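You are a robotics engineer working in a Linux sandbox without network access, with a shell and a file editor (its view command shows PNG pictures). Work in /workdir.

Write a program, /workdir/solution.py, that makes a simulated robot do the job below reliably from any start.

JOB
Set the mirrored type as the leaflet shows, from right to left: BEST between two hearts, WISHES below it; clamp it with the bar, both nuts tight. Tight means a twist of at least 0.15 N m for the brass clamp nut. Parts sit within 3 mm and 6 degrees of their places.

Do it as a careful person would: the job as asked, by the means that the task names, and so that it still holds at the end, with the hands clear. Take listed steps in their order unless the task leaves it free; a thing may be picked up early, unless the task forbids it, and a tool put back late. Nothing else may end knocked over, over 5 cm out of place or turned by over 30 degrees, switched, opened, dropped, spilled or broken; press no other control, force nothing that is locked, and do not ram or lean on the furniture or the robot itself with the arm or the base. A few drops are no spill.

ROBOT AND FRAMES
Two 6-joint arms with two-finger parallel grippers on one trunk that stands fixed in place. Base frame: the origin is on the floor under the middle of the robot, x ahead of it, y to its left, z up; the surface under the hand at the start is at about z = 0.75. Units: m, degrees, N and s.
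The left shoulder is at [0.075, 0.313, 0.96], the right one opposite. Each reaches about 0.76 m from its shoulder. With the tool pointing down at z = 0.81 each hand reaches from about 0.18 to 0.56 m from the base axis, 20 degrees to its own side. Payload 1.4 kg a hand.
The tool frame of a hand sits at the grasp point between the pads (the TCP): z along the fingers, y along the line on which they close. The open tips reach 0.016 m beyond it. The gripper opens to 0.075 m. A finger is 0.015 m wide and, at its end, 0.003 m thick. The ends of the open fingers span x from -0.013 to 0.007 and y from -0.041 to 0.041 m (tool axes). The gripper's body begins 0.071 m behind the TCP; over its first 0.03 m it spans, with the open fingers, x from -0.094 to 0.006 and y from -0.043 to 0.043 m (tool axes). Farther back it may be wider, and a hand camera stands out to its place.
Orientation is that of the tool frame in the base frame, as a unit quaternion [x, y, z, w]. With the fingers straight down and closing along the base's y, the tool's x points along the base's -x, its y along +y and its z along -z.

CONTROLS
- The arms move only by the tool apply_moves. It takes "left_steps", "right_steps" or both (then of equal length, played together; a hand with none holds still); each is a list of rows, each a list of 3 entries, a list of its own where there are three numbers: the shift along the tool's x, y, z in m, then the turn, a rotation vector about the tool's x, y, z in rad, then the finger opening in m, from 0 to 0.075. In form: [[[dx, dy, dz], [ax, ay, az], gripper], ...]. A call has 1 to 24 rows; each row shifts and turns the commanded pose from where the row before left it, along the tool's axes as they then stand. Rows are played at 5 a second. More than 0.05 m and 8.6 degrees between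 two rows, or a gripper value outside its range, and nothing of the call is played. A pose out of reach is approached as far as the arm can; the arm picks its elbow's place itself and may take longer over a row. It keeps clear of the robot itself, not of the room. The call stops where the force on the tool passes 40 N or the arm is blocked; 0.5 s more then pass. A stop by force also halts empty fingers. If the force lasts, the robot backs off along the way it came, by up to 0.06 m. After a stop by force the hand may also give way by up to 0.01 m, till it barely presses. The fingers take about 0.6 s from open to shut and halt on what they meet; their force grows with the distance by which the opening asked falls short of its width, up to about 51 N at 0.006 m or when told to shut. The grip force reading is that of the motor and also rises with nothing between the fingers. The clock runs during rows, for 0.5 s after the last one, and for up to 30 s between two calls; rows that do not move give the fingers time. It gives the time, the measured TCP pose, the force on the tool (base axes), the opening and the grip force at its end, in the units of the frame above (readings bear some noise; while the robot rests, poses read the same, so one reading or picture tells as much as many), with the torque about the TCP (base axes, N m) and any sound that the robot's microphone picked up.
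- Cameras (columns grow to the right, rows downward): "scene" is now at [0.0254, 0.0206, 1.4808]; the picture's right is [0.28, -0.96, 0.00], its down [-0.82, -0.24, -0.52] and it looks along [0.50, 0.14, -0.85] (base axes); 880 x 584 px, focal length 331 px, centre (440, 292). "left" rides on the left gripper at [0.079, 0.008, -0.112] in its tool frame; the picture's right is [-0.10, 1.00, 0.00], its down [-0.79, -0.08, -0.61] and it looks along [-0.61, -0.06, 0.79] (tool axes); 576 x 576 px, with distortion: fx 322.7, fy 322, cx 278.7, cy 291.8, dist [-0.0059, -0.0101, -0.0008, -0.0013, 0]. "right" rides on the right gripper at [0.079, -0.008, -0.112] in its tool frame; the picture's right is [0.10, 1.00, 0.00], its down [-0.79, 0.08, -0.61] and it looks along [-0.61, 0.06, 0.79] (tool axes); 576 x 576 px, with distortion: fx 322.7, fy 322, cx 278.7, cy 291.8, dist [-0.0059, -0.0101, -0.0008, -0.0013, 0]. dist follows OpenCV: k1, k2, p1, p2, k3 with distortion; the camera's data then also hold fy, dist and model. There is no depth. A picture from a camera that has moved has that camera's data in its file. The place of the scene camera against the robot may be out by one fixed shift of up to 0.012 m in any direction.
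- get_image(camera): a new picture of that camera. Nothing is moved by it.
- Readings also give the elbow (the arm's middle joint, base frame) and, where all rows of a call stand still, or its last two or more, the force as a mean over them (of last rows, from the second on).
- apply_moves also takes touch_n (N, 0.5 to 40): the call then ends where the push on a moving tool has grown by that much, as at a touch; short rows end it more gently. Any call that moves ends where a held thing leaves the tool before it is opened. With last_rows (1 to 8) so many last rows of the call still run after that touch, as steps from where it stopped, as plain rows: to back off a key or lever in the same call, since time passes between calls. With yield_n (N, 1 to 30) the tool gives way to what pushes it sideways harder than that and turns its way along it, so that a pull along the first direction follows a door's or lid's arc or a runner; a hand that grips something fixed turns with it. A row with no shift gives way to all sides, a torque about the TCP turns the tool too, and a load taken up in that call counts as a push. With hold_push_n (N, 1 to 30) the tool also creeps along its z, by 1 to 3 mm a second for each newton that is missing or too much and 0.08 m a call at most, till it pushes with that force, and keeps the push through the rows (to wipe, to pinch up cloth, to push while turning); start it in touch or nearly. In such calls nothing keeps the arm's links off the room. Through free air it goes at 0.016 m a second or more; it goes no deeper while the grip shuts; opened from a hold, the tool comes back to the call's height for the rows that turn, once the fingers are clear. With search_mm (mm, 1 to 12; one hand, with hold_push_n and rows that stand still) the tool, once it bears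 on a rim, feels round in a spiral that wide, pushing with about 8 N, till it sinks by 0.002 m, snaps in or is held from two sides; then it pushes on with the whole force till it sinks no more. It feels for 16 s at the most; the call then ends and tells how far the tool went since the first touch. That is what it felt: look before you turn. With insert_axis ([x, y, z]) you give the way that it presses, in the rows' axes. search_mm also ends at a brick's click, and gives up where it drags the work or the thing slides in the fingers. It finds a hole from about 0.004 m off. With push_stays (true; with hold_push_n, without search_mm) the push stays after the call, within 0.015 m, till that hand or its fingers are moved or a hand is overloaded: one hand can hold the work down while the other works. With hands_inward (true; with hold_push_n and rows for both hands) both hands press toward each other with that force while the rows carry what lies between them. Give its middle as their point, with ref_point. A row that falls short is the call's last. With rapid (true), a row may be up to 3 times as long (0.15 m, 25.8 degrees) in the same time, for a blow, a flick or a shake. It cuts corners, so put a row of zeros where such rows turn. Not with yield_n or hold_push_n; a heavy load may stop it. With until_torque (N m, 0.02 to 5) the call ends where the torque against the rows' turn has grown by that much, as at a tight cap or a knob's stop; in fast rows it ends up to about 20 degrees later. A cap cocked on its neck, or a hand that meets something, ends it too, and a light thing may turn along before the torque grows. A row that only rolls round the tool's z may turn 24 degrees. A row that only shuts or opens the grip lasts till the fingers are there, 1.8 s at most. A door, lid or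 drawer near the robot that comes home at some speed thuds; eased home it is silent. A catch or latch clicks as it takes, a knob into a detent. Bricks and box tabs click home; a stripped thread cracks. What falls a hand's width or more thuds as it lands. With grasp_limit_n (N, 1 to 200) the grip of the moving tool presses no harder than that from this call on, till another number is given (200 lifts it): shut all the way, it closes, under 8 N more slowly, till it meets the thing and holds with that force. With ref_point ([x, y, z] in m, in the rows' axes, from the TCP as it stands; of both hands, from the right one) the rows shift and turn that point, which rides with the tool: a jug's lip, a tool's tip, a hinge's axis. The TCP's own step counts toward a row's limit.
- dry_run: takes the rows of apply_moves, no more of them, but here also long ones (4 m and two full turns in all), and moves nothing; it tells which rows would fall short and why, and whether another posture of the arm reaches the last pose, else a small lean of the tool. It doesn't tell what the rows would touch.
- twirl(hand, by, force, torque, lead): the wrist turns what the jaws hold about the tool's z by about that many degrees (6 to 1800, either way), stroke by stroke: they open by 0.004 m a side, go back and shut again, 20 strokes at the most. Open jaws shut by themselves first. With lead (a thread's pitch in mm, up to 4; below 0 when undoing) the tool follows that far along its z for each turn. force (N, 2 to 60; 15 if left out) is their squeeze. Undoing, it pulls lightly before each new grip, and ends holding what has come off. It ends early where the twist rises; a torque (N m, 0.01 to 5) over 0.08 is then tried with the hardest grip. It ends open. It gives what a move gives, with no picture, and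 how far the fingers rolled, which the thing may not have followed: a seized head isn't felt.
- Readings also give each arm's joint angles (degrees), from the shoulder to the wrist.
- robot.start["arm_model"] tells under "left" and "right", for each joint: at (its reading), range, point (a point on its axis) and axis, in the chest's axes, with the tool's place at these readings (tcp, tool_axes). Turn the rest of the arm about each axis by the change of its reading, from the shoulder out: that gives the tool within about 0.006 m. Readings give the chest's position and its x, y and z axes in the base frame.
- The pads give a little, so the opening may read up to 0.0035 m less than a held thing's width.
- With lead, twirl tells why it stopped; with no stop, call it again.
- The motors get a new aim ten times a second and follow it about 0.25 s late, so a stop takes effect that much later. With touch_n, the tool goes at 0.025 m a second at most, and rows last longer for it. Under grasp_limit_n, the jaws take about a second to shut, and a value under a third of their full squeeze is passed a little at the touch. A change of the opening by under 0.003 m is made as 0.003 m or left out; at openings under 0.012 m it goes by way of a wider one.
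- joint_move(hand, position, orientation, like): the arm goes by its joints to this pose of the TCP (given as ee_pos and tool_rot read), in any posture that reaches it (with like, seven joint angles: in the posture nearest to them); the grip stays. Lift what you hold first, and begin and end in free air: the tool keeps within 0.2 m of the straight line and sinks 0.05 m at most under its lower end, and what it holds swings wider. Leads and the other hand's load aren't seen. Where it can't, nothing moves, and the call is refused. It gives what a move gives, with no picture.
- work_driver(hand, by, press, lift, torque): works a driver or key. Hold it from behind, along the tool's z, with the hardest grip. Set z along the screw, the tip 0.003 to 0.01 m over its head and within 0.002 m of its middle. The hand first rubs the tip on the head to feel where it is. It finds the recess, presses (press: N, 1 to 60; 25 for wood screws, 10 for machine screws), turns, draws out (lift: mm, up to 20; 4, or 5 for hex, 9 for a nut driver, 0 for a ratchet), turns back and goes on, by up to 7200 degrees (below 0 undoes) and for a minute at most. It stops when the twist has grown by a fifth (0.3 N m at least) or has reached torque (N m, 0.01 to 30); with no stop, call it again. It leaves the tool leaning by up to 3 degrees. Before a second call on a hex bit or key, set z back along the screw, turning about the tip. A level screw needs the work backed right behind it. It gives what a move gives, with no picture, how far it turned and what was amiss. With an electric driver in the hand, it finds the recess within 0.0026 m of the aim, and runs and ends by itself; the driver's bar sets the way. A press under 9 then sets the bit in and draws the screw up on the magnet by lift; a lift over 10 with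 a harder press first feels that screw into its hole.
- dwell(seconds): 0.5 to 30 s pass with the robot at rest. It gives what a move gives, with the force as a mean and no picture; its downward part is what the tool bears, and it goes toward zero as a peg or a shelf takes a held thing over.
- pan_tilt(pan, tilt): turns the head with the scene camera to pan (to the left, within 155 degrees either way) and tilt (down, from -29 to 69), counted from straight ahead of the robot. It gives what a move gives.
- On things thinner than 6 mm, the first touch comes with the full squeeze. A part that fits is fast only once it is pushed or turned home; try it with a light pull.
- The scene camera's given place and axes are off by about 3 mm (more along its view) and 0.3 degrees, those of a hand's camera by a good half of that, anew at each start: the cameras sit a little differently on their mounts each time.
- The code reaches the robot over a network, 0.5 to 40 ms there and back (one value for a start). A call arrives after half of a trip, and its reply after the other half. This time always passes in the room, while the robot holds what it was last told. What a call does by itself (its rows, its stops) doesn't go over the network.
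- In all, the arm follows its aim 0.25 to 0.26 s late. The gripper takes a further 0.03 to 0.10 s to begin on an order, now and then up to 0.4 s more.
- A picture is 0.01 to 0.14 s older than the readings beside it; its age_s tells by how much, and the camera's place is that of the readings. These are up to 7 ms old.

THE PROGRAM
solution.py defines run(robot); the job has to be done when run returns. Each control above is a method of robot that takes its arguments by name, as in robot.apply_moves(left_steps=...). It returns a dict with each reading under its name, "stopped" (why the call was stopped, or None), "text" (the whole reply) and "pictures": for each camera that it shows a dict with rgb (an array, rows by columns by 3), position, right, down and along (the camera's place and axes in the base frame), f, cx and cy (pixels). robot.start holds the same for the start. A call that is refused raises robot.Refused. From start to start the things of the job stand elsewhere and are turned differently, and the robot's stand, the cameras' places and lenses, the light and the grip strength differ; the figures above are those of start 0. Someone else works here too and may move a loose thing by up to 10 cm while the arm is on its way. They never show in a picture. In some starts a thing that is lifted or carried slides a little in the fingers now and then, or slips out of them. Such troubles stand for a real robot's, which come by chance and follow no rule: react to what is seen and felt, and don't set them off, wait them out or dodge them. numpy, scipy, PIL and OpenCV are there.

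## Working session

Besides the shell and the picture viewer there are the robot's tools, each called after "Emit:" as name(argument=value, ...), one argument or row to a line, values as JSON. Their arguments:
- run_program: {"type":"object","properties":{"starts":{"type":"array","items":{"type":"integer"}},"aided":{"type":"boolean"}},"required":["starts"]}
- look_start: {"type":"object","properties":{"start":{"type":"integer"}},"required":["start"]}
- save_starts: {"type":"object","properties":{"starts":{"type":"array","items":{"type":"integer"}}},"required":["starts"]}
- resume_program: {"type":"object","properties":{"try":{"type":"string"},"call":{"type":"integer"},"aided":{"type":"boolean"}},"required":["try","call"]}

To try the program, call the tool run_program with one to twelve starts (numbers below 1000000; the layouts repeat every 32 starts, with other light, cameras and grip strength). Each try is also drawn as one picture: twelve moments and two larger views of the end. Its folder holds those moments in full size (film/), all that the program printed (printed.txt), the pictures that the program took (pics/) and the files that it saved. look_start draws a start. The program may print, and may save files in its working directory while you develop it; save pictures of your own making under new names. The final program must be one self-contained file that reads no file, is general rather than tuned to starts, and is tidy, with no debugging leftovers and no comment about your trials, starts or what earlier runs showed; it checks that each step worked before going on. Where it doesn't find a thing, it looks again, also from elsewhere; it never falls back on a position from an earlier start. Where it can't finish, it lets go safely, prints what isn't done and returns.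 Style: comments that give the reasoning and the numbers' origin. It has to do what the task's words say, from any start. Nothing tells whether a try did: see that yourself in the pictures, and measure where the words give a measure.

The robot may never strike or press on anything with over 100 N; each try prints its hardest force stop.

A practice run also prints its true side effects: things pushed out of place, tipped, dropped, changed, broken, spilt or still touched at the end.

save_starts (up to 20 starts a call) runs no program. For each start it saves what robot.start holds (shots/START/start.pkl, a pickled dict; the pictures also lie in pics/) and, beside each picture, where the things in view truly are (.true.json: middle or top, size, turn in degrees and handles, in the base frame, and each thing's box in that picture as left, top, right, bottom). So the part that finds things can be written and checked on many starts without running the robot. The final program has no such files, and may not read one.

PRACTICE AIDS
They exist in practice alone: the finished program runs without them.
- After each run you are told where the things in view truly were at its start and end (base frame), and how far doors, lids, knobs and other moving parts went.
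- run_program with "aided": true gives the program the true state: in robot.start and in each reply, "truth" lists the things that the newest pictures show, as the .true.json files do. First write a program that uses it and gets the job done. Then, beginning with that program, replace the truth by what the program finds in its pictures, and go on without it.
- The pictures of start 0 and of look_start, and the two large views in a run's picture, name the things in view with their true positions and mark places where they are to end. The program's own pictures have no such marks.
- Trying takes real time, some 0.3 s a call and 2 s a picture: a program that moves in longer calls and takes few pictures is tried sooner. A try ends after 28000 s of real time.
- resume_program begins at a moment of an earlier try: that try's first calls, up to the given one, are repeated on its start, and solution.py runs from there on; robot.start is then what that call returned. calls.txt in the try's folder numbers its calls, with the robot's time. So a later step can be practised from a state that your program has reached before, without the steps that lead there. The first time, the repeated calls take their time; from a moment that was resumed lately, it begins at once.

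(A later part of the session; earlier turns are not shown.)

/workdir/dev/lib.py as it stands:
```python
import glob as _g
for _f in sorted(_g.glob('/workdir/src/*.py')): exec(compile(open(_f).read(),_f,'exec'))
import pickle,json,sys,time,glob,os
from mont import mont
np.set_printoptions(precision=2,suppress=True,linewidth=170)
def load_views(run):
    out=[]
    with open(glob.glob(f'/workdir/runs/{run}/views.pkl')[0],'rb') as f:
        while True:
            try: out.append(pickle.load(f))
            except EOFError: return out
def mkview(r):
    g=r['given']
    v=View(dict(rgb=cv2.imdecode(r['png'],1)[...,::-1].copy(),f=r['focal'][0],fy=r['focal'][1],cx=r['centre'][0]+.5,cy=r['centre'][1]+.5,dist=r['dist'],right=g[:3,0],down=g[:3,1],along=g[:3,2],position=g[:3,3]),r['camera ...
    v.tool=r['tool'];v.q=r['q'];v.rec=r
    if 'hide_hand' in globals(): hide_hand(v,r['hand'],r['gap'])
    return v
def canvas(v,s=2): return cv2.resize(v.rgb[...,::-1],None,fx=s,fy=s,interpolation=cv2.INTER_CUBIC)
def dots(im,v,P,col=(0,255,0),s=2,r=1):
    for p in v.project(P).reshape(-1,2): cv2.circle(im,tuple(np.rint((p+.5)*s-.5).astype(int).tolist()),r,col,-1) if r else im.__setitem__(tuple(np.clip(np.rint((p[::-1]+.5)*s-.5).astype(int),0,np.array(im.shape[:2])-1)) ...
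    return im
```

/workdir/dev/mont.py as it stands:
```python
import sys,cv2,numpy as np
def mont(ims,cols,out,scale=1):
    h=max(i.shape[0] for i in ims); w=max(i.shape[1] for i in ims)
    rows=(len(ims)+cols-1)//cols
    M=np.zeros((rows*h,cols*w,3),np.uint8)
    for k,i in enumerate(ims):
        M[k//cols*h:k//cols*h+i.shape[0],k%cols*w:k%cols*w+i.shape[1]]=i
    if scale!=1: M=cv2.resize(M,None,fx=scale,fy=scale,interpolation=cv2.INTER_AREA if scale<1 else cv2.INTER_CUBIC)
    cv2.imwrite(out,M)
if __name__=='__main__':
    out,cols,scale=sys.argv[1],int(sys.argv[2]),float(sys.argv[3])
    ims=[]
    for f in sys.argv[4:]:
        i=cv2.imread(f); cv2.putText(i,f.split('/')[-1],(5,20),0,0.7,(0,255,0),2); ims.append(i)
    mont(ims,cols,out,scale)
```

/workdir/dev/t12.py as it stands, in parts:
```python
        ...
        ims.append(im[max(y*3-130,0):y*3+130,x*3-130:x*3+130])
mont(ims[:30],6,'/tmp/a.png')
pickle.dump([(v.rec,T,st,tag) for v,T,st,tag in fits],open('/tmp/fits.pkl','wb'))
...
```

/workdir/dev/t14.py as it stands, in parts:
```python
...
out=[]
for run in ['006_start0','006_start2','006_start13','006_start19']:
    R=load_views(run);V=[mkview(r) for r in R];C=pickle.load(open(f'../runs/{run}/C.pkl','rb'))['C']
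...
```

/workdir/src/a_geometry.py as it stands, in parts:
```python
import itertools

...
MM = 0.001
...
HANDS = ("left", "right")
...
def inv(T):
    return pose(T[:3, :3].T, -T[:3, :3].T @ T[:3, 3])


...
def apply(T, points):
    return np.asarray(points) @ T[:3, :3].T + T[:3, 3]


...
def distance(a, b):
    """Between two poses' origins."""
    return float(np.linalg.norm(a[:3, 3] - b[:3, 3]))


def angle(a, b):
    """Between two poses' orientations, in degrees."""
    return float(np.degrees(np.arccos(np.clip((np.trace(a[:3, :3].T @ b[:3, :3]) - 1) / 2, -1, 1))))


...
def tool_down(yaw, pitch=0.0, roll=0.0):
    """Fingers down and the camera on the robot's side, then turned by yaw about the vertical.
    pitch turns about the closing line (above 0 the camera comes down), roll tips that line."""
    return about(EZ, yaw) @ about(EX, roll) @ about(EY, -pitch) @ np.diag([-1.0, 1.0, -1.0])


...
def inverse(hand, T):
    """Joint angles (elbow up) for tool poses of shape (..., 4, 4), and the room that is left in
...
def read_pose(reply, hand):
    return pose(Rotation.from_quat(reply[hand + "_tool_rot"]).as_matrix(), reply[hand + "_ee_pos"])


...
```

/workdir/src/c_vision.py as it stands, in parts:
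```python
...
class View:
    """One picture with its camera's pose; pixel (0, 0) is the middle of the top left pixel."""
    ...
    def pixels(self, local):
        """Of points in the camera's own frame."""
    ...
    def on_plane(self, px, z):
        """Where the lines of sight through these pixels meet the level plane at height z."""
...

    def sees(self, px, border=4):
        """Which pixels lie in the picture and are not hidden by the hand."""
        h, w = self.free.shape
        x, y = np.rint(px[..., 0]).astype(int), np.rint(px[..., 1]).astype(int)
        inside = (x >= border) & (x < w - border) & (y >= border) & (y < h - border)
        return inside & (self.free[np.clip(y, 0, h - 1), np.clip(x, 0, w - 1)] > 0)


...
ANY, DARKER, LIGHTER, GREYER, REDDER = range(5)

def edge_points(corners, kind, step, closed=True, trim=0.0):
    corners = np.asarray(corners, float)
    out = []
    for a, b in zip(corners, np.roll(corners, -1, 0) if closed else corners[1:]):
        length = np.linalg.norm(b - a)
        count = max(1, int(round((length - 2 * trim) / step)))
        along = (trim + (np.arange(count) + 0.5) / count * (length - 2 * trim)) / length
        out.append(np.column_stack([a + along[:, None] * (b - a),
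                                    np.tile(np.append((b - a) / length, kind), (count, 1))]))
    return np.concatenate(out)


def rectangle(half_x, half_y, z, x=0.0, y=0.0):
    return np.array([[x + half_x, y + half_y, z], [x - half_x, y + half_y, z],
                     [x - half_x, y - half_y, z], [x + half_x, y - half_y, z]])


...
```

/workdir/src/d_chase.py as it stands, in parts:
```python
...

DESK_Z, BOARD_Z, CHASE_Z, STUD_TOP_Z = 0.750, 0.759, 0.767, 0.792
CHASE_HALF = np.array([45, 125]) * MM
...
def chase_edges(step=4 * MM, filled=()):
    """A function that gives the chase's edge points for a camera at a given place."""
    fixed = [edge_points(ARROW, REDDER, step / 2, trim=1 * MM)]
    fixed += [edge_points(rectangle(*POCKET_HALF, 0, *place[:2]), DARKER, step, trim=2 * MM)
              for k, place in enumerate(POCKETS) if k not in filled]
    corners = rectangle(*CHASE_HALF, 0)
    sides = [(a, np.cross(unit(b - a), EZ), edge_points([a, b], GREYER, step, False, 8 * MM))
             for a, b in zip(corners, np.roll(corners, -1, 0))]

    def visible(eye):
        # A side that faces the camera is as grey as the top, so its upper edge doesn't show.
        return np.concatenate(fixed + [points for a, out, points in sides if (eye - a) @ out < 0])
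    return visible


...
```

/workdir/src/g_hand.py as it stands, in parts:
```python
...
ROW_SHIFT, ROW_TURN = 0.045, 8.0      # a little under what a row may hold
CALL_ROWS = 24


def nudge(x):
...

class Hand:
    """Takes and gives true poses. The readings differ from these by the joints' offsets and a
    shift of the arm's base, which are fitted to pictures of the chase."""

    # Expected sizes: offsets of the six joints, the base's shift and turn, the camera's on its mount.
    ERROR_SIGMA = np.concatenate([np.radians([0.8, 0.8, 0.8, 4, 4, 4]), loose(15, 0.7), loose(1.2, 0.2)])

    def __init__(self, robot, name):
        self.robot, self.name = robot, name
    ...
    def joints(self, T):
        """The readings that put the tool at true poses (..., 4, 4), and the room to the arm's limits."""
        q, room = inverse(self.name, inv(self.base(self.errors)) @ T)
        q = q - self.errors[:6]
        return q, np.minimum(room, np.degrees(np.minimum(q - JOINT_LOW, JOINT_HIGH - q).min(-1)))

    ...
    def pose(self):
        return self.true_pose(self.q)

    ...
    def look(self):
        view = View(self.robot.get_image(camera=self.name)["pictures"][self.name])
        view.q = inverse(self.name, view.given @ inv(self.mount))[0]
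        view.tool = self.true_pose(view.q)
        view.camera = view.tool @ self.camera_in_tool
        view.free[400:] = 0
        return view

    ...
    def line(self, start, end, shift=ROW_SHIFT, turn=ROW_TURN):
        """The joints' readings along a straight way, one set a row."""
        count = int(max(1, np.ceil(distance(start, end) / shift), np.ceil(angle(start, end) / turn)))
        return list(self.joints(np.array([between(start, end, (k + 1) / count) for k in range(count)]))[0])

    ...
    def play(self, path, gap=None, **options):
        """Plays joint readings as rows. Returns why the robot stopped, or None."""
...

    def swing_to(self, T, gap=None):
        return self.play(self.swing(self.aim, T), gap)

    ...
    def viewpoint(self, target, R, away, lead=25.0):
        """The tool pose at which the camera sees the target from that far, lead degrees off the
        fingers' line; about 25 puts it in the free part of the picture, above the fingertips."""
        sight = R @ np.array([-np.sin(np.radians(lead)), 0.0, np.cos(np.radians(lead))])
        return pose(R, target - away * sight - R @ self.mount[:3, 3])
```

```bash
cd /workdir/dev && cat > t15.py <<'EOF'
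from lib import *
L=pickle.load(open(sys.argv[1],'rb'))
print(L[0][2]['text'][:900])
for tag,c,r in L:
    m=read_pose(r,'left');qc=np.degrees(inverse('left',c)[0]);qm=np.degrees(inverse('left',m)[0])
    if tag=='start': q0=qc
    print(tag.ljust(8),'cmd',(qc-q0).round(2) if tag in('rand','ramp') else (c[:3,3]*1000).round(1),'dq',(qm-qc).round(2),'dp',((m-c)[:3,3]*1000).round(1),'F',r['left_ft_force'],r['stopped'] or '')
EOF
python3 t15.py ../runs/008_start0/log.pkl | sed 's/  */ /g'
```

```text
clock: 5.4
left_ee_pos: [0.4528, 0.0628, 0.8363]
left_tool_rot: [0.676, 0.711, -0.117, 0.159]
left_ft_force: [-0.3, 0.2, 1.7]
left_ft_torque: [0.09, 0.02, 0.05]
left_finger_gap: 0.03
left_gripper_force: 0.0
left_joint angles: [29.3, 38.3, 0.0, 86.1, 40.7, 72.7, -55.5]
left_elbow: [0.2201, 0.2102, 1.167]
right_ee_pos: [0.2512, -0.4425, 0.9276]
right_tool_rot: [-0.172, 0.985, 0.0, -0.004]
right_ft_force: [0.8, -0.2, 1.0]
right_ft_torque: [0.01, 0.05, -0.04]
right_finger_gap: 0.075
right_gripper_force: 0.0
right_joint angles: [-28.6, 0.2, 0.0, 116.4, 63.7, 90.2, -48.4]
right_elbow: [0.0791, -0.3099, 1.224]
left joints allow a turn about the tool's z of: [60.0, -180.0]
chest position: [-0.0001, -0.0001, 0.9601]
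chest axes: [[1.0, 0.0, 0.0], [0.0, 1.0, 0.0], [0.0, 0.0, 1.0]]
head pan, tilt: [16.1, 58.7]
start cmd [450.9 61.4 834.8] dq [ 0.22 0.09 -0.53 0.46 0.17 0.16] dp [1.9 1.4 1.5] F [-0.3, 0.2, 1.7] 
rand cmd [ 0.55 -0.92 -1.84 -1.93 1.25 1.65] dq [ 0.01 0.65 -0.53 0.9 -0.1 -0.41] dp [-1.6 0.8 -3.3] F [0.3, 0.6, -1.1] 
rand cmd [ 0.43 0.92 0.17 1.74 1.26 -1.99] dq [ 0.1 -0.58 -0.4 0.23 -0.17 0.42] dp [ 2.1 -1.1 6.1] F [0.5, -0.2, 0.6] 
rand cmd [ 1.43 -1.87 0.92 -1.3 1.45 0.17] dq [-0.12 0.75 -0.81 1.23 -0.04 -0.36] dp [-2.1 0.1 -2.7] F [1.3, 0.5, -0.5] 
rand cmd [-0.8 -0.31 -1.89 -1.5 0.68 0.59] dq [ 0.04 -0.58 -0.01 0.04 -0. 0.06] dp [ 1. -0.2 4.6] F [3.7, -0.9, 1.0] 
rand cmd [ 0.46 -0.47 1.99 1.92 0.74 0.6 ] dq [-0.2 0.4 -0.94 -0.05 -0.17 0.09] dp [ 3.1 -4.1 1.4] F [-0.7, -0.7, 0.9] 
rand cmd [ 0.75 -0.44 -1.46 0.89 0.1 -0.76] dq [-0.19 0.47 -1.2 0.58 0.03 0.1 ] dp [ 2.1 -2.9 1.8] F [2.4, 0.0, 0.0] 
rand cmd [-0.06 1.56 1.74 -0.57 0.29 -0.71] dq [ 0.08 0.19 -1.26 0.62 -0.25 0.07] dp [ 3.8 -2.3 4. ] F [0.6, -0.4, 0.2] 
rand cmd [ 0.38 -0.65 -0.43 1.56 -1.09 0.49] dq [-0.04 0.71 -0.65 0.54 0.18 -0.32] dp [ 0.3 0.2 -2.7] F [0.0, -0.3, -1.1] 
rand cmd [-1.66 1.33 1.15 -1.04 1.51 -1.77] dq [ 0.13 -0.77 -0.23 0.52 -0.27 0.26] dp [ 0.8 -0.3 6.6] F [2.0, -1.5, 0.8] 
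rand cmd [-0.66 -1.4 -0.2 1.19 -1.08 -1.79] dq [-0.23 0.17 0.12 0.36 0.06 -0.05] dp [-3.1 -0.1 -2.2] F [1.2, -1.1, -0.5] 
rand cmd [-0.38 -1.21 -1.64 0.32 -0.81 0.69] dq [-0.27 -0.05 -0.3 1.01 -0.13 -0.18] dp [-3.4 -0.9 1.1] F [0.2, 0.4, -0.5] 
rand cmd [-1.2 1.77 -0.54 -1.58 0.52 1.71] dq [ 0.08 -0.88 -0.2 0.47 -0.24 -0.06] dp [ 1.1 -0.7 7.5] F [0.3, -0.3, 0.1] 
rand cmd [-0.24 1.82 -0. -0.3 0.48 1.98] dq [-0.44 -0.81 0.27 0.33 -0.08 -0.08] dp [-2.8 -2.6 4.7] F [0.2, 0.1, 0.7] 
rand cmd [ 1.8 -0.16 1.03 -0.01 0.12 1.14] dq [-0.34 0.11 0.01 0.06 0.2 0.41] dp [-1.8 -1.6 -1. ] F [2.1, -0.1, -0.2] 
ramp cmd [ 0. 0. -0. 0. 0. -0.] dq [-0.02 0.04 0.01 0.4 0.19 0.16] dp [-1.5 1.2 -0.7] F [-3.6, 2.0, -0.4] 
ramp cmd [0.15 0.15 0.15 0.15 0.15 0.15] dq [-0.14 -0.22 0.04 0.05 0.12 -0.01] dp [-0.4 -0.7 1.4] F [1.8, 0.1, 0.0] 
ramp cmd [0.3 0.3 0.3 0.3 0.3 0.3] dq [-0.12 -0.29 -0.26 0.22 -0.1 -0.03] dp [ 0.4 -1.7 3.3] F [4.9, -2.6, 0.3] 
ramp cmd [0.45 0.45 0.45 0.45 0.45 0.45] dq [-0.02 -0.34 -0.11 0.08 -0.3 -0.15] dp [ 0.5 -1.5 3.1] F [-1.1, 0.8, 0.4] 
ramp cmd [0.6 0.6 0.6 0.6 0.6 0.6] dq [-0.15 -0.1 -0.6 0.52 -0.14 -0.13] dp [ 0.6 -2.2 3.3] F [-1.9, 1.0, -0.5] 
ramp cmd [0.75 0.75 0.75 0.75 0.75 0.75] dq [-0.06 -0.24 -0.65 0.29 -0.33 -0.28] dp [ 2.3 -2.8 4.7] F [2.7, -1.3, -0.8] 
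ramp cmd [0.9 0.9 0.9 0.9 0.9 0.9] dq [-0.21 -0.17 -0.52 0.27 -0.17 -0.24] dp [ 1.1 -2.9 3.5] F [2.1, -0.4, 0.4] 
ramp cmd [1.05 1.05 1.05 1.05 1.05 1.05] dq [-0.23 -0.35 0.06 0. -0.19 -0.29] dp [-0.5 -2.2 2.4] F [-3.2, 1.4, 0.7] 
ramp cmd [1.2 1.2 1.2 1.2 1.2 1.2] dq [-0.06 -0.36 -0.16 0.17 -0.28 -0.41] dp [ 0.7 -1.6 3.4] F [-0.4, 0.3, 0.4] 
ramp cmd [1.05 1.05 1.05 1.05 1.05 1.05] dq [ 0.05 -0.17 -0.08 0.21 -0.14 -0.2 ] dp [ 0.1 -0. 1.5] F [-0.4, -0.3, 0.1] 
ramp cmd [0.9 0.9 0.9 0.9 0.9 0.9] dq [ 0.11 0.07 -0.04 0.16 -0.06 -0.16] dp [-0.1 0.9 -0.4] F [-2.7, 1.1, 0.5] 
ramp cmd [0.75 0.75 0.75 0.75 0.75 0.75] dq [ 0.15 0.1 0.05 0.23 0.16 -0.04] dp [-0.4 2.1 -1.1] F [0.7, 0.6, 0.3] 
ramp cmd [0.6 0.6 0.6 0.6 0.6 0.6] dq [0.23 0.19 0. 0.08 0.05 0.06] dp [ 0.2 2. -1.5] F [1.1, -1.6, 0.0] 
ramp cmd [0.45 0.45 0.45 0.45 0.45 0.45] dq [ 0.15 0.41 -0.22 0.4 0.19 0.12] dp [-0.4 2.1 -2.4] F [-2.6, 2.5, -0.9] 
ramp cmd [0.3 0.3 0.3 0.3 0.3 0.3] dq [ 0.1 0.39 -0.01 0.18 0.25 0.22] dp [-0.8 2.1 -3.1] F [-0.4, 1.5, 1.7] 
ramp cmd [0.15 0.15 0.15 0.15 0.15 0.15] dq [0.25 0.4 0.05 0.29 0.07 0.22] dp [-1.2 3. -3.5] F [-1.6, 1.0, -0.8] 
ramp cmd [-0. 0. -0. 0. 0. -0.] dq [ 0.22 0.25 0.11 0.4 0.18 -0.12] dp [-1.2 3.3 -2.7] F [0.5, -1.0, -0.6] 
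ramp cmd [-0.15 -0.15 -0.15 -0.15 -0.15 -0.15] dq [ 0.15 0.42 -0.2 0.51 0.13 0.09] dp [-0.9 2.3 -2.6] F [-1.0, -0.7, -1.6] 
ramp cmd [-0.3 -0.3 -0.3 -0.3 -0.3 -0.3] dq [ 0.04 0.47 -0.26 0.39 0.14 0.04] dp [-0.6 1.2 -2.7] F [2.6, 0.0, -0.7] 
ramp cmd [-0.45 -0.45 -0.45 -0.45 -0.45 -0.45] dq [ 0.09 0.49 -0.02 0.14 0.07 0.15] dp [-0.9 1.5 -3.8] F [-1.3, -0.2, -0.2] 
ramp cmd [-0.6 -0.6 -0.6 -0.6 -0.6 -0.6] dq [ 0.05 0.55 -0.01 0.25 0.21 0.37] dp [-1.6 1.9 -4.5] F [0.1, -0.2, -0.8] 
ramp cmd [-0.75 -0.75 -0.75 -0.75 -0.75 -0.75] dq [-0.09 0.46 0.14 0.06 0.23 0.34] dp [-2. 0.9 -4.4] F [-0.3, 0.2, -0.1] 
still cmd [455. 49.9 845.1] dq [-0.07 0.46 0.11 0.09 0.22 0.32] dp [-1.9 1. -4.3] F [1.0, -0.6, -0.1] 
still cmd [455. 49.9 845.1] dq [-0.07 0.45 0.1 0.11 0.22 0.32] dp [-1.9 1. -4.2] F [0.4, -0.4, -0.5] 
still cmd [455. 49.9 845.1] dq [-0.07 0.45 0.1 0.11 0.22 0.32] dp [-1.9 1. -4.2] F [1.1, 0.5, -0.6] 
still cmd [455. 49.9 845.1] dq [-0.07 0.45 0.1 0.11 0.22 0.32] dp [-1.9 1. -4.2] F [0.0, -0.8, -1.0] 
above cmd [333.9 103.3 803.1] dq [ 0.12 0.66 -0.46 0.3 -0.3 -0.51] dp [ 0.2 0.1 -2.1] F [0.7, -0.9, 0.4] 
touch cmd [334.1 103.2 767.3] dq [0. 0. 0. 0. 0. 0.] dp [0. 0. 0.] F [0.6, 0.6, 0.8] stopped in row 11 (left hand): the force on the tool changed by as much as was asked; the commanded pose now lies on the row's line, as far along as the tool got
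zero cmd [334.1 103.2 767.3] dq [-0.01 -0.02 0.07 -0.05 0. 0.01] dp [-0.2 0.1 -0.1] F [0.7, 0.2, 0.1] 
up cmd [333.9 103.3 803.1] dq [ 0.23 0.14 1.15 -1.23 -0.18 -0.26] dp [-1.7 2.5 -5. ] F [0.5, 0.3, -1.8] 
touch cmd [332.7 104.9 789.5] dq [0. 0. 0. 0. 0. 0.] dp [0. 0. 0.] F [0.1, 0.3, -0.4] stopped in row 4 (left hand): the force on the tool changed by as much as was asked; the commanded pose now lies on the row's line, as far along as the tool got
zero cmd [332.7 104.9 789.5] dq [0. 0. 0. 0. 0. 0.] dp [0. 0. 0.] F [-0.1, 0.7, 0.2] 
up cmd [333.9 103.3 803.1] dq [ 0.14 0.24 -0.31 0.38 -0.11 -0.03] dp [ 0.2 0.5 -0.2] F [-0.8, 0.1, -0.4] 
touch cmd [336.2 100.6 766.8] dq [0. 0. 0. 0. 0. 0.] dp [0. 0. 0.] F [0.8, -0.6, 1.3] stopped in row 10 (left hand): the force on the tool changed by as much as was asked; the commanded pose now lies on the row's line, as far along as the tool got
zero cmd [336.2 100.6 766.8] dq [ 0. 0.01 0. -0.02 0. 0. ] dp [ 0. 0. -0.1] F [0.1, 0.2, 0.4] 
up cmd [333.9 103.3 803.1] dq [-0.31 0.38 0.41 -0.42 0.14 0.41] dp [-2.6 -0.2 -3.6] F [0.0, 0.7, -1.5] 
near cmd [333.8 103.1 777.9] dq [-0.33 -0.31 -0.27 0.33 0.08 0.4 ] dp [-0. -2.5 2.7] F [1.0, 0.0, 1.0] 
push cmd [333.8 103.1 777.9] dq [-0.44 1.92 0.16 -2.19 0.17 0.5 ] dp [ -0. -3.1 -12. ] F [-2.3, 1.4, 6.4] 
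zero cmd [333.8 103.1 777.9] dq [-0.44 1.92 0.16 -2.19 0.17 0.5 ] dp [ -0. -3.1 -12. ] F [-2.2, 1.2, 6.4] 
up cmd [333.9 103.3 803.1] dq [-0.34 3.53 1.19 -3.66 0.07 0.44] dp [ -3.7 0.1 -24.8] F [2.9, -1.7, -1.5] 
joint_move cmd [333.9 103.3 803.1] dq [-0.15 0.32 0.23 -0.18 0.13 0.25] dp [-1.7 0.4 -2.6] F [-0.4, 0.6, -1.6] 
down cmd [333.8 103.1 783. ] dq [-0.13 -0.5 -0.07 0.2 0.1 0.34] dp [ 0.5 -1.2 3. ] F [0.1, -0.3, 0.9] 
up cmd [333.9 103.3 803.1] dq [-0.41 0.45 0.45 -0.17 0.16 0.36] dp [-4.1 0.3 -4. ] F [-0.8, 1.0, -0.4] 
press20 cmd [333.8 103.1 783. ] dq [-0.13 -0.25 -0.09 -0.02 0.1 0.34] dp [ 0.8 -1.4 1.6] F [-0.6, 0.7, 2.3] 
press25 cmd [333.8 103.1 777.9] dq [-0.1 -0.2 0.01 0.05 0.03 0.21] dp [-0.1 -0.7 1.1] F [2.6, -2.9, 0.1] 
press30 cmd [333.8 103.1 772.9] dq [-0.11 -0.27 0.03 -0.01 0.07 0.33] dp [ 0.1 -1. 1.4] F [-0.5, -0.2, 0.4] 
press35 cmd [333.8 103.1 767.9] dq [-0.17 -0.28 0.19 -0.16 0.07 0.23] dp [-0.4 -1. 0.9] F [0.1, 0.1, 0.7] 
press40 cmd [333.7 103. 762.8] dq [-0.15 -0.53 -0.08 0.37 0.06 0.22] dp [ 0.2 -1.2 3.4] F [-0.4, -1.3, 3.5] 
press45 cmd [333.7 103. 757.8] dq [-0.19 -1.22 -0.25 1.22 0.07 0.26] dp [-0. -1.4 8. ] F [-1.9, 0.6, 5.5] 
press50 cmd [333.7 103. 752.8] dq [-0.1 -1.97 -0.35 2.06 0.07 0.31] dp [ 0.1 -0.9 12.7] F [-1.4, 0.5, 8.1] 
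up cmd [333.9 103.3 803.1] dq [ 0.01 0.6 -0.5 0.27 0.12 0.09] dp [ 0.7 -0.1 -1.6] F [-2.3, 0.7, -0.9] 
```

```bash
cd /workdir/dev
cat > t16.py <<'EOF'
from lib import *
L=pickle.load(open('../runs/008_start0/log.pkl','rb'))
print([l[2]['text'] for l in L if l[0]=='push'][0][:300]); print([k for k in [l[2] for l in L if l[0]=='push'][0]])
R=load_views('006_start0');ims=[]
for i in (7,12):
    v=mkview(R[i]);X=inv(v.tool)@v.camera;g=R[i]['gap'];print(g)
    im=cv2.convertScaleAbs(canvas(v,2),alpha=1.6)
    for s in (1,-1):
        pts=np.array([[6,0,18],[-4,0,18],[6,3,18],[-4,3,18],[7,0,0],[7,0,-20],[7,0,-40],[7,0,-55],[-21,0,0],[-45,0,-22],[-70,0,-36]])*MM
        pts[:,1]=s*(pts[:,1]+g/2)
        dots(im,v,apply(v.tool,pts),r=2)
    for x in range(0,576,50): cv2.putText(im,str(x),(x*2,430),0,.4,(0,255,255));cv2.line(im,(x*2,432),(x*2,440),(0,255,255))
    for y in range(250,576,50): cv2.putText(im,str(y),(0,y*2),0,.4,(0,255,255))
    ims.append(im[410:1100])
mont(ims,1,'/tmp/a.png')
EOF
python3 t16.py
```

```text
clock: 54.2
left_ee_pos: [0.3338, 0.1, 0.7659]
left_tool_rot: [0.356, 0.933, -0.013, 0.04]
left_ft_force: [-2.3, 1.4, 6.4]
left_mean force: [-1.21, 0.94, 4.8]
left_ft_torque: [-0.01, 0.07, 0.01]
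left_finger_gap: 0.0
left_gripper_force: 39.3
left_joint angles: [36.7, 35.4, 0.0, 109.6, 30.2, 89.8, -5.
['stopped', 'text', 'clock', 'left_ee_pos', 'left_tool_rot', 'left_ft_force', 'left_mean force', 'left_ft_torque', 'left_finger_gap', 'left_gripper_force', 'left_joint angles', 'left_elbow', 'right_ee_pos', 'right_tool_rot', 'right_ft_force', 'right_mean force', 'right_ft_torque', 'right_finger_gap', 'right_gripper_force', 'right_joint angles', 'right_elbow', "left joints allow a turn about the tool's z of", 'chest position', 'chest axes', 'head pan, tilt']
0.075
0.045
```

View /tmp/a.png

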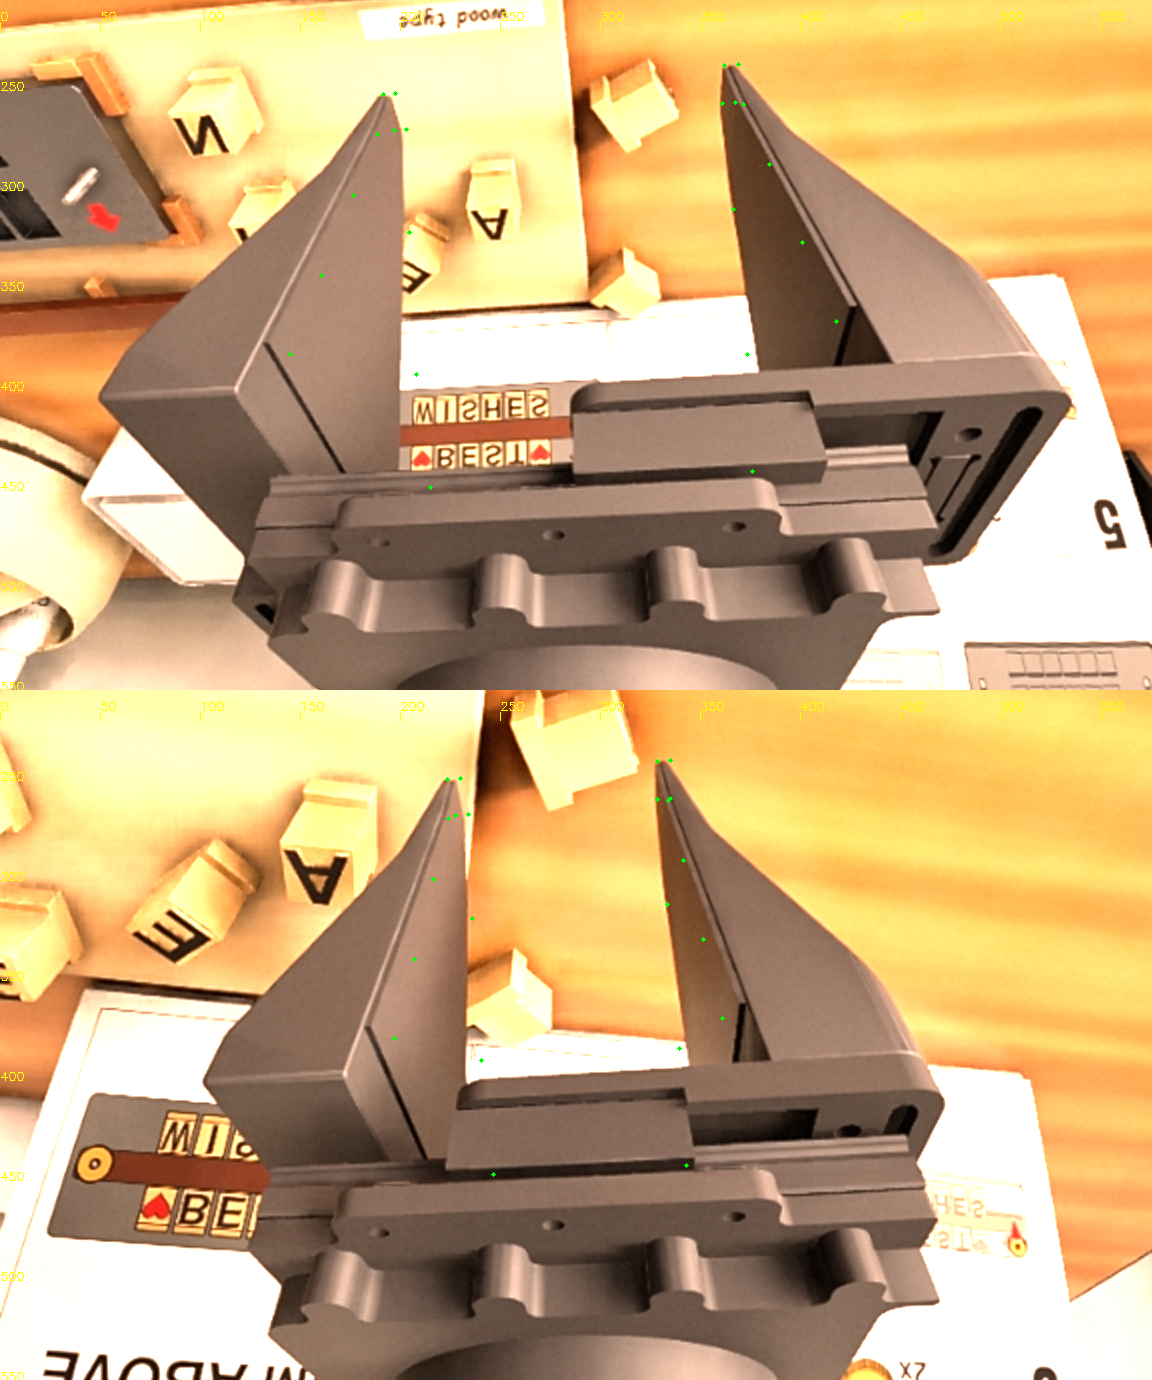

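```bash
cd /workdir/dev && cat > t17.py <<'EOF'
from lib import *
R=load_views('006_start0');v=mkview(R[7]);X=inv(v.tool)@v.camera
for px in [(366,237),(395,270),(487,341),(513,382),(535,402),(445,386),(426,358),(192,252),(163,293),(63,381),(50,403),(118,399),(133,376)]:
    px=np.array(px,float);l=np.append((px-v.centre)/v.focal,1)
    for _ in range(3): l[:2]+=(px-v.pixels(l))/v.focal
    d=X[:3,:3]@l;p=X[:3,3]+d*(0.007-X[0,3])/d[0];print(px,(p*1000).round(1),round(abs(p[1])*1000-37.5,1))
print(X[:3,3]*1000)
EOF
python3 t17.py; cd ..; python3 - <<'EOF'
import json,glob
for s in (0,3,18,22,10):
    for f in glob.glob(f'/workdir/shots/{s}/**/*scene*.true.json',recursive=True):
        d=json.load(open(f)); d=d if isinstance(d,list) else d.get('things',d)
        print(s,[(t['name'],t['centre'],t['size']) for t in d if 'block' not in t['name'] and 'nut' not in t['name']])
EOF
cd dev; python3 - <<'EOF'
from lib import *
for run in ['006_start0','006_start2','006_start13','006_start19']:
    S={}
    for r in load_views(run):
        for t in r['truth'] or []:
            if 'block' not in t['name'] and 'nut' not in t['name']: S[t['name'],tuple(t['centre'])]=(t['size'],t['yaw'],t['foot_top_z'])
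    print(run,S)
EOF
```

```text
[366. 237.] [ 7.  38.9 16.3] 1.4
[395. 270.] [  7.   44.  -10.5] 6.5
[487. 341.] [  7.   58.9 -48.3] 21.4
[513. 382.] [  7.   58.4 -62.1] 20.9
[535. 402.] [  7.   60.3 -67.9] 22.8
[445. 386.] [  7.   41.9 -62. ] 4.4
[426. 358.] [  7.   40.5 -52.8] 3.0
[192. 252.] [  7.  -39.4  16.1] 1.9
[163. 293.] [  7.  -44.2 -13.7] 6.7
[ 63. 381.] [  7.  -62.7 -53.1] 25.2
[ 50. 403.] [  7.  -62.5 -60.4] 25.0
[118. 399.] [  7.  -43.1 -60.2] 5.6
[133. 376.] [  7.  -41.7 -52.7] 4.2
[  78.36    7.27 -110.86]
0 [('clamp bar', [0.551, 0.04, 0.771], [0.24, 0.02, 0.008])]
3 [('clamp bar', [0.601, 0.04, 0.771], [0.24, 0.02, 0.008]), ('steel type chase', [0.505, 0.04, 0.775], [0.25, 0.09, 0.033])]
006_start0 {('clamp bar', (0.551, 0.04, 0.771)): ([0.24, 0.02, 0.008], -90.0, [0.767, 0.775]), ('steel type chase', (0.455, 0.04, 0.775)): ([0.25, 0.09, 0.033], -90.0, [0.759, 0.792]), ('glitter jar', (0.677, -0.145, 0.806)): ([0.042, 0.042, 0.056], -90.0, [0.778, 0.834])}
006_start2 {('clamp bar', (0.551, 0.04, 0.771)): ([0.24, 0.02, 0.008], -90.0, [0.767, 0.775]), ('steel type chase', (0.455, 0.04, 0.775)): ([0.25, 0.09, 0.033], -90.0, [0.759, 0.792]), ('glitter jar', (0.677, -0.145, 0.806)): ([0.042, 0.042, 0.056], -90.0, [0.778, 0.834]), ('gel pen', (0.734, -0.333, 0.826)): ([0.01, 0.01, 0.145], -91.0, [0.754, 0.898])}
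006_start13 {('clamp bar', (0.551, 0.04, 0.771)): ([0.24, 0.02, 0.008], -90.0, [0.767, 0.775]), ('steel type chase', (0.455, 0.04, 0.775)): ([0.25, 0.09, 0.033], -90.0, [0.759, 0.792]), ('glitter jar', (0.677, -0.145, 0.806)): ([0.042, 0.042, 0.056], -90.0, [0.778, 0.834])}Traceback (most recent call last):
  File "<stdin>", line 5, in <module>
KeyError: 'size'
Traceback (most recent call last):
  File "<stdin>", line 6, in <module>
KeyError: 'size'
```

View /tmp/a.png

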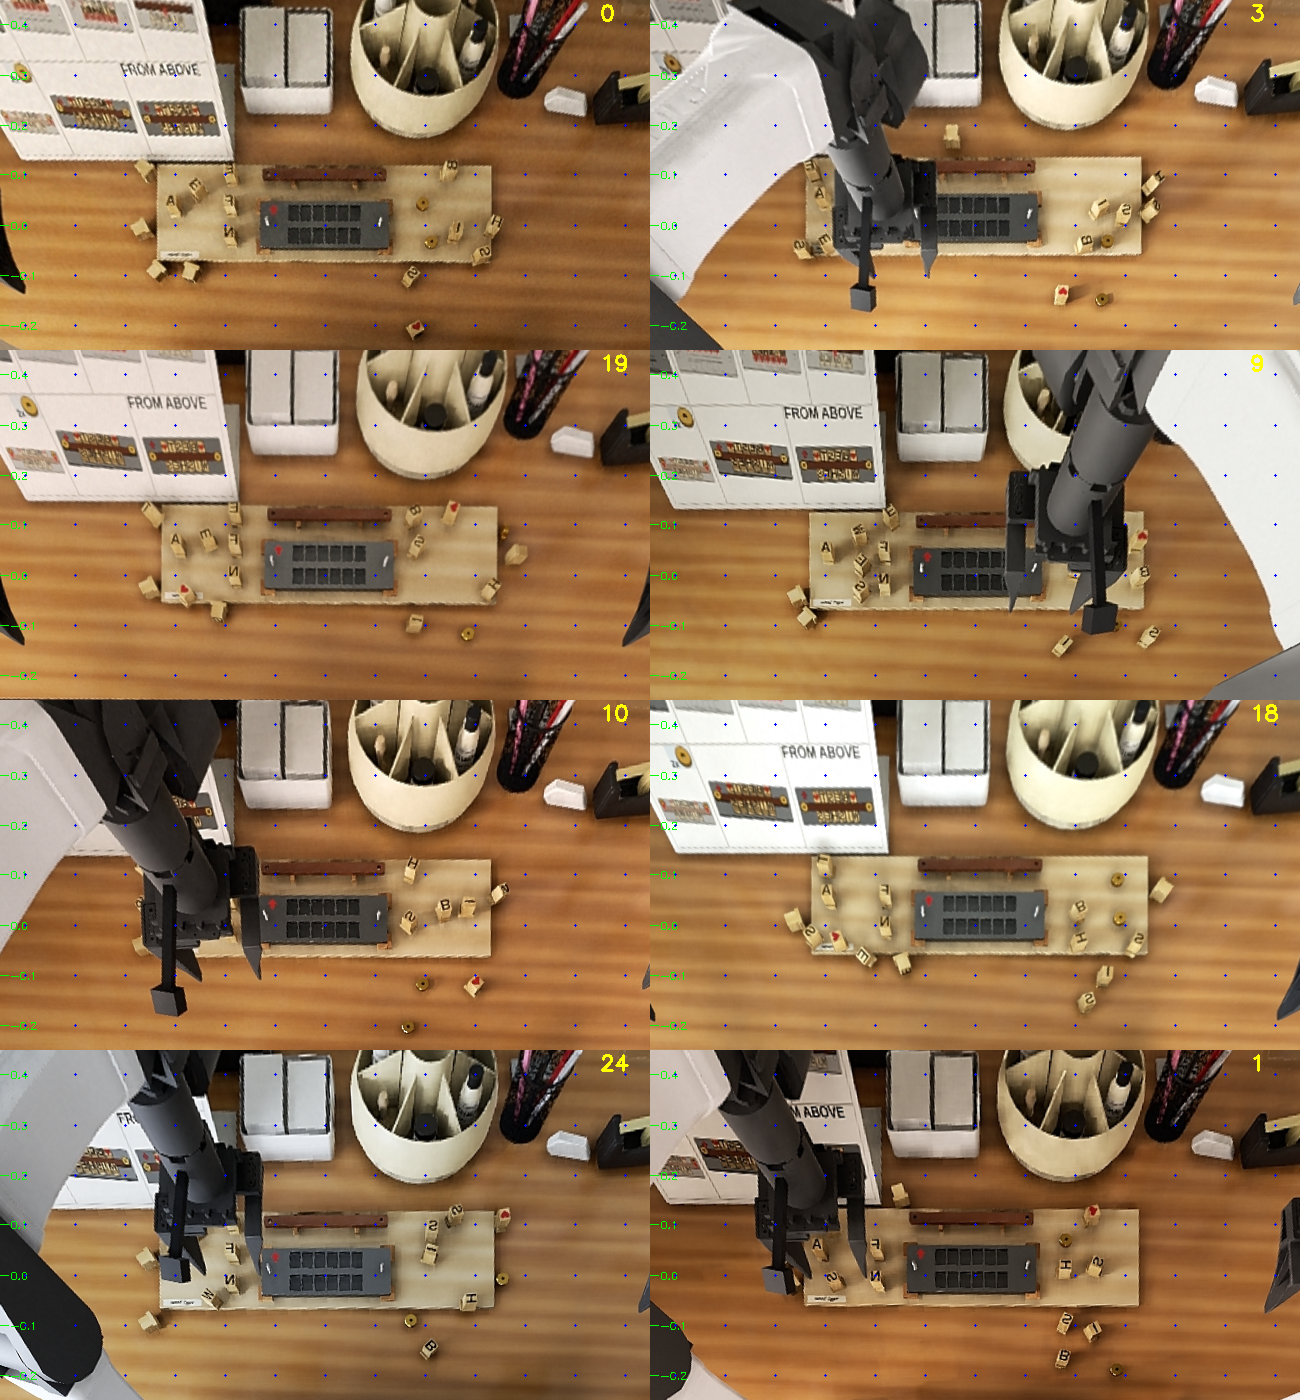

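```bash
cd /workdir/dev && cat > t19.py <<'EOF'
from lib import *
st=pickle.load(open('../shots/0/start.pkl','rb'));v=View(st['pictures']['scene'])
b=v.on_plane([[290,217],[433,240]],.755);print(b-[.455,.04,0],np.linalg.norm(b[0]-b[1]))
for z in (0.95,1.0,1.02,1.04,1.06):
    t=v.on_plane([[283,99],[442,127]],z);print(z,(t-[.455,.04,0]).round(3).tolist(),np.linalg.norm(t[0]-t[1]))
print('box',v.on_plane([[444,222],[503,232]],.75)-[.455,.04,0],v.on_plane([[445,209],[505,219]],.81)-[.455,.04,0])
for z in (.82,.84,.86): print('org',z,v.on_plane([[565,243]],z)-[.455,.04,0],v.on_plane([[563,262]],.75)-[.455,.04,0])
EOF
python3 t19.py
```

```text
[[0.12 0.6  0.76]
 [0.15 0.17 0.76]] 0.4355719867654454
0.95 [[0.384, 0.688, 0.95], [0.381, 0.207, 0.95]] 0.4814953287787482
1.0 [[0.307, 0.622, 1.0], [0.304, 0.185, 1.0]] 0.43613970248082545
1.02 [[0.277, 0.595, 1.02], [0.274, 0.177, 1.02]] 0.41799745196165633
1.04 [[0.246, 0.568, 1.04], [0.243, 0.168, 1.04]] 0.39985520144248715
1.06 [[0.215, 0.542, 1.06], [0.213, 0.16, 1.06]] 0.3817129509233181
box [[ 0.23  0.16  0.75]
 [ 0.24 -0.02  0.75]] [[ 0.23  0.15  0.81]
 [ 0.24 -0.01  0.81]]
org 0.82 [[ 0.19 -0.18  0.82]] [[ 0.18 -0.19  0.75]]
org 0.84 [[ 0.17 -0.17  0.84]] [[ 0.18 -0.19  0.75]]
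org 0.86 [[ 0.15 -0.17  0.86]] [[ 0.18 -0.19  0.75]]
```

```bash
cd /workdir
sed -i 's/0.750, 0.759, 0.767, 0.792/0.750, 0.759, 0.769, 0.792/' src/d_chase.py && rm dev/cache/*.pkl
cat > src/b_shapes.py <<'EOF'
# ---------------------------------------------------------------- solid shapes
# A box is a pose and three half sizes.

def box(low, high, unit_length=MM):
    low, high = np.array(low) * unit_length, np.array(high) * unit_length
    return pose(pos=(low + high) / 2), np.abs(high - low) / 2


def placed(T, boxes):
    return [(T @ frame, half) for frame, half in boxes]


SIGNS = np.array(list(itertools.product((-1, 1), repeat=3)))


def corners(boxes):
    return np.concatenate([apply(frame, SIGNS * half) for frame, half in boxes])


def gaps(points, boxes, limit=0.03):
    """Each point's distance from the nearest box, below 0 inside one, and no more than limit."""
    flat = points.reshape(-1, 3)
    out = np.full(len(flat), limit)
    x, y, z = np.ascontiguousarray(flat.T)
    for frame, half in boxes:
        middle, span = frame[:3, 3], np.abs(frame[:3, :3]) @ half + limit
        near = np.flatnonzero((np.abs(y - middle[1]) < span[1]) & (z < middle[2] + span[2]))
        near = near[np.abs(x[near] - middle[0]) < span[0]]
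        if len(near):
            beyond = np.abs((flat[near] - middle) @ frame[:3, :3]) - half
            gap = np.linalg.norm(np.maximum(beyond, 0), axis=1) + np.minimum(beyond.max(1), 0)
            out[near] = np.minimum(out[near], gap)
    return out.reshape(points.shape[:-1])


def in_sight(points, eye, boxes):
    """Which points the eye sees past the boxes; points on a box's surface count as outside it."""
    seen = np.ones(len(points), bool)
    for frame, half in boxes:
        start, way = apply(inv(frame), points), (eye - points) @ frame[:3, :3] + 1e-9
        a, b = (0.1 * MM - half - start) / way, (half - 0.1 * MM - start) / way
        enter, leave = np.minimum(a, b).max(1), np.maximum(a, b).min(1)
        seen &= (enter > leave) | (leave < 0) | (enter > 1)
    return seen


# A finger as the other hand's camera shows it, in mm and tool axes: at each z, how far it reaches
# back along x and how thick it is. Its front edge is straight, at x = 7.
FINGER = np.array([[-62, -90, 25], [-50, -90, 24], [-36, -70, 18], [-22, -45, 12], [-12, -34, 7], [0, -21, 5], [17, -4, 2.5]])
FINGER_FRONT = 7


def finger_points(gap, side, levels):
    points = []
    for z in levels:
        back, thick = (np.interp(z, FINGER[:, 0], FINGER[:, k]) for k in (1, 2))
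        for x in np.linspace(back, FINGER_FRONT, int((FINGER_FRONT - back) / (7 if z > -20 else 14)) + 2):
            points += [[x * MM, side * (gap / 2 + y * MM), z * MM] for y in (0, thick)]
    return np.array(points)


def gripper_points(gap):
    """Points on the outside of the hand, and for each the distance that it should keep."""
    fingers = np.concatenate([finger_points(gap, side, (17, 11, 4, -4, -12, -22, -36, -50)) for side in (-1, 1)])
    body = [(x, y, z) for x in np.linspace(-94, 7, 5) for y in (-45, -15, 15, 45) for z in (-55, -85)]
    wrist = [(-44 + 36 * np.cos(a), 36 * np.sin(a), z) for a in np.arange(8) * np.pi / 4 for z in (-130, -195)]
    camera = [(x, y, z) for x, z in ((92, -105), (74, -108), (104, -128), (45, -112)) for y in (-20, 0, 20)]
    points = np.concatenate([fingers, np.array(body + wrist + camera) * MM])
    # The tips are steered by sight; farther up, an error of 2 degrees in the hand's lean adds to that.
    return points, np.minimum(1.5 * MM + 0.035 * np.linalg.norm(points - [0, 0, 0.017], axis=1), 6 * MM)
EOF
cat > src/e_parts.py <<'EOF'
# ---------------------------------------------------------------- the loose parts
# Sizes were fitted to close pictures. A block's frame lies in its middle: z toward the letter,
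# x the letter's up. Its foot sticks out along x, and the bar clamps it there.

BLOCK_HEIGHT, FOOT_TOP, BODY_TOP, FOOT_HALF, BODY_HALF, WIDTH_HALF = 30, -7, 14.2, 14.9, 11, 10
BLOCK_BOXES = [box((-FOOT_HALF, -WIDTH_HALF, -15), (FOOT_HALF, WIDTH_HALF, FOOT_TOP)),
               box((-BODY_HALF, -WIDTH_HALF, -15), (BODY_HALF, WIDTH_HALF, BODY_TOP))]


def block_outline(step):
    profile = [(FOOT_HALF, -15), (FOOT_HALF, FOOT_TOP), (BODY_HALF, FOOT_TOP), (BODY_HALF, BODY_TOP)]
    profile += [(-x, z) for x, z in reversed(profile)]
    ends = np.array([[(x, y, z) for x, z in profile] for y in (-WIDTH_HALF, WIDTH_HALF)]) * MM
    return np.concatenate([edge_points(end, ANY, step, trim=0.8 * MM) for end in ends]
                          + [edge_points(pair, ANY, step, False, 1 * MM) for pair in zip(*ends)])


BLOCK_EDGES = block_outline(1.5 * MM)


def block_edges(eye):
    return BLOCK_EDGES[in_sight(BLOCK_EDGES[:, :3], eye, BLOCK_BOXES)]
EOF
python3 - <<'EOF'
import re
p='/workdir/src/c_vision.py';s=open(p).read()
s=s.replace('''    def sees(self, px, border=4):
        """Which pixels lie in the picture and are not hidden by the hand."""''','''    def hide(self, points, margin=3):
        """Takes what a convex thing with these corners covers, and a margin in pixels, out of use."""
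        local = apply(inv(self.camera), points)
        if local[:, 2].min() > 0.02:
            hull = cv2.convexHull(np.rint(self.pixels(local)).astype(np.int32))
            cv2.fillConvexPoly(self.free, hull, 0)
            if margin:
                cv2.polylines(self.free, [hull], True, 0, 2 * margin)

    def without(self, boxes, margin=3):
        """A copy in which these boxes are out of use."""
        view = copy.copy(self)
        view.free = self.free.copy()
        for one in boxes:
            view.hide(corners([one]), margin)
        return view

    def sees(self, px, border=4):
        """Which pixels lie in the picture and are in use."""''')
s=s.replace('''def edge_points(corners, kind, step, closed=True, trim=0.0):
    corners = np.asarray(corners, float)
    out = []
    for a, b in zip(corners, np.roll(corners, -1, 0) if closed else corners[1:]):''','''def edge_points(outline, kind, step, closed=True, trim=0.0):
    outline = np.asarray(outline, float)
    out = []
    for a, b in zip(outline, np.roll(outline, -1, 0) if closed else outline[1:]):''')
open(p,'w').write(s)
p='/workdir/src/a_geometry.py';s=open(p).read();s=s.replace('import itertools','import copy\nimport itertools');open(p,'w').write(s)
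p='/workdir/src/d_chase.py';s=open(p).read();s=s.replace('corners = rectangle(*CHASE_HALF, 0)','rim = rectangle(*CHASE_HALF, 0)').replace('zip(corners, np.roll(corners, -1, 0))','zip(rim, np.roll(rim, -1, 0))');open(p,'w').write(s)
p='/workdir/src/g_hand.py';s=open(p).read()
s=s.replace('''        view.free[400:] = 0
''','''        hide_hand(view, self.opening)
''')
s=s.replace('''class Hand:''','''def hide_hand(view, gap, levels=((17, 0, -12), (-12, -22, -36, -62))):
    view.free[385:] = 0      # the gripper's body
    for side, part in itertools.product((-1, 1), levels):
        view.hide(apply(view.tool, finger_points(gap, side, part)), 4)


class Hand:''')
s=s.replace('''    def swing_to(self''','''    def settle(self, T, within=1 * MM, tries=3, gap=None, shift=0.02):
        """Goes to T in free air, making up for the joints' friction. Returns the distance left."""
        wanted, extra = self.joints(T)[0], np.zeros(6)
        path = self.line(self.aim, T, shift)[:-1]
        for _ in range(tries):
            self.play(path + [wanted + extra + FRICTION_LAG * np.tanh((wanted - self.q) / np.radians(0.2))], gap)
            if distance(self.pose, T) < within and angle(self.pose, T) < 0.6:
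                break
            path, extra = [], extra + 0.5 * (wanted - self.q)
        return distance(self.pose, T)

    def swing_to(self''')
s=s.replace('''CALL_ROWS = 24
''','''CALL_ROWS = 24
FRICTION_LAG = np.radians([0.17, 0.4, 0.2, 0.1, 0.17, 0.25])   # how far each joint stops short, from its readings
''')
open(p,'w').write(s)
p='/workdir/dev/lib.py';s=open(p).read();s=s.replace("if 'hide_hand' in globals(): hide_hand(v,r['hand'],r['gap'])","hide_hand(v,r['gap'])");open(p,'w').write(s)
EOF
cd dev && cat > t20.py <<'EOF'
from lib import *
# which calibration looks are reachable, and how well do they pin the errors down?
class R: pass
r=R();r.start=pickle.load(open('../shots/0/start.pkl','rb'))
for c in [(.455,.04),(.505,.04),(.505,-.01),(.505,-.11),(.505,.09),(.455,.09),(.555,-.06)]:
  C=pose(pos=[*c,CHASE_Z])
  for n in HANDS:
    h=Hand(r,n)
    L=[(yaw,pitch,roll,away,lead,al) for yaw in range(-60,151,15) for pitch in (-15,0,15,30,45) for roll in (-20,0,20,35) for away in (.17,.22,.28) for lead in (20,33) for al in (0,.05)]
    T=np.array([h.viewpoint(apply(C,[0,al*h.side,0]),tool_down(-h.side*yaw,pitch,h.side*roll),away,lead) for yaw,pitch,roll,away,lead,al in L])
    q,room=h.joints(T);pts=gripper_points(.075)[0];low=(T[:,2,:3]@pts.T+T[:,2,3:]).min(1)
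    ok=(room>8)&(low>.815);print(c,n,ok.sum(),np.degrees(q[ok].min(0)).round(),np.degrees(q[ok].max(0)).round())
EOF
python3 t20.py
```

```text
(0.455, 0.04) left 737 [ -62.   -7.   36.  -17.  -48. -110.] [  1.  66. 155.  80.  48. 109.]
(0.455, 0.04) right 589 [  10.    3.   35.  -17.  -48. -106.] [ 66.  66. 146.  80.  48. 110.]
(0.505, 0.04) left 597 [ -56.    3.   34.  -17.  -48. -110.] [  1.  66. 146.  80.  48. 105.]
(0.505, 0.04) right 468 [   9.   11.   34.  -15.  -48. -107.] [ 61.  67. 136.  79.  48. 109.]
(0.505, -0.01) left 526 [ -59.    8.   34.  -16.  -48. -110.] [ -5.  67. 140.  80.  48. 109.]
(0.505, -0.01) right 547 [   3.    6.   34.  -16.  -48. -108.] [ 58.  68. 142.  80.  48. 109.]
(0.505, -0.11) left 390 [ -63.   18.   34.  -13.  -48. -110.] [-16.  69. 127.  73.  48. 107.]
(0.505, -0.11) right 652 [ -10.   -2.   35.  -17.  -48. -102.] [ 51.  65. 151.  80.  48. 110.]
(0.505, 0.09) left 661 [ -52.   -1.   34.  -17.  -48. -110.] [  8.  65. 150.  80.  48. 105.]
(0.505, 0.09) right 398 [  15.   16.   35.  -14.  -47. -110.] [ 62.  67. 130.  78.  48. 110.]
(0.455, 0.09) left 774 [ -58.  -13.   45.  -16.  -48. -110.] [  9.  61. 160.  80.  48. 107.]
(0.455, 0.09) right 492 [  16.    9.   35.  -16.  -48. -110.] [ 68.  66. 139.  79.  48. 110.]
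(0.555, -0.06) left 365 [ -57.   20.   34.  -11.  -48. -109.] [-10.  68. 123.  75.  47. 104.]
(0.555, -0.06) right 463 [  -3.   11.   34.  -16.  -48. -103.] [ 50.  67. 137.  79.  48. 109.]
```

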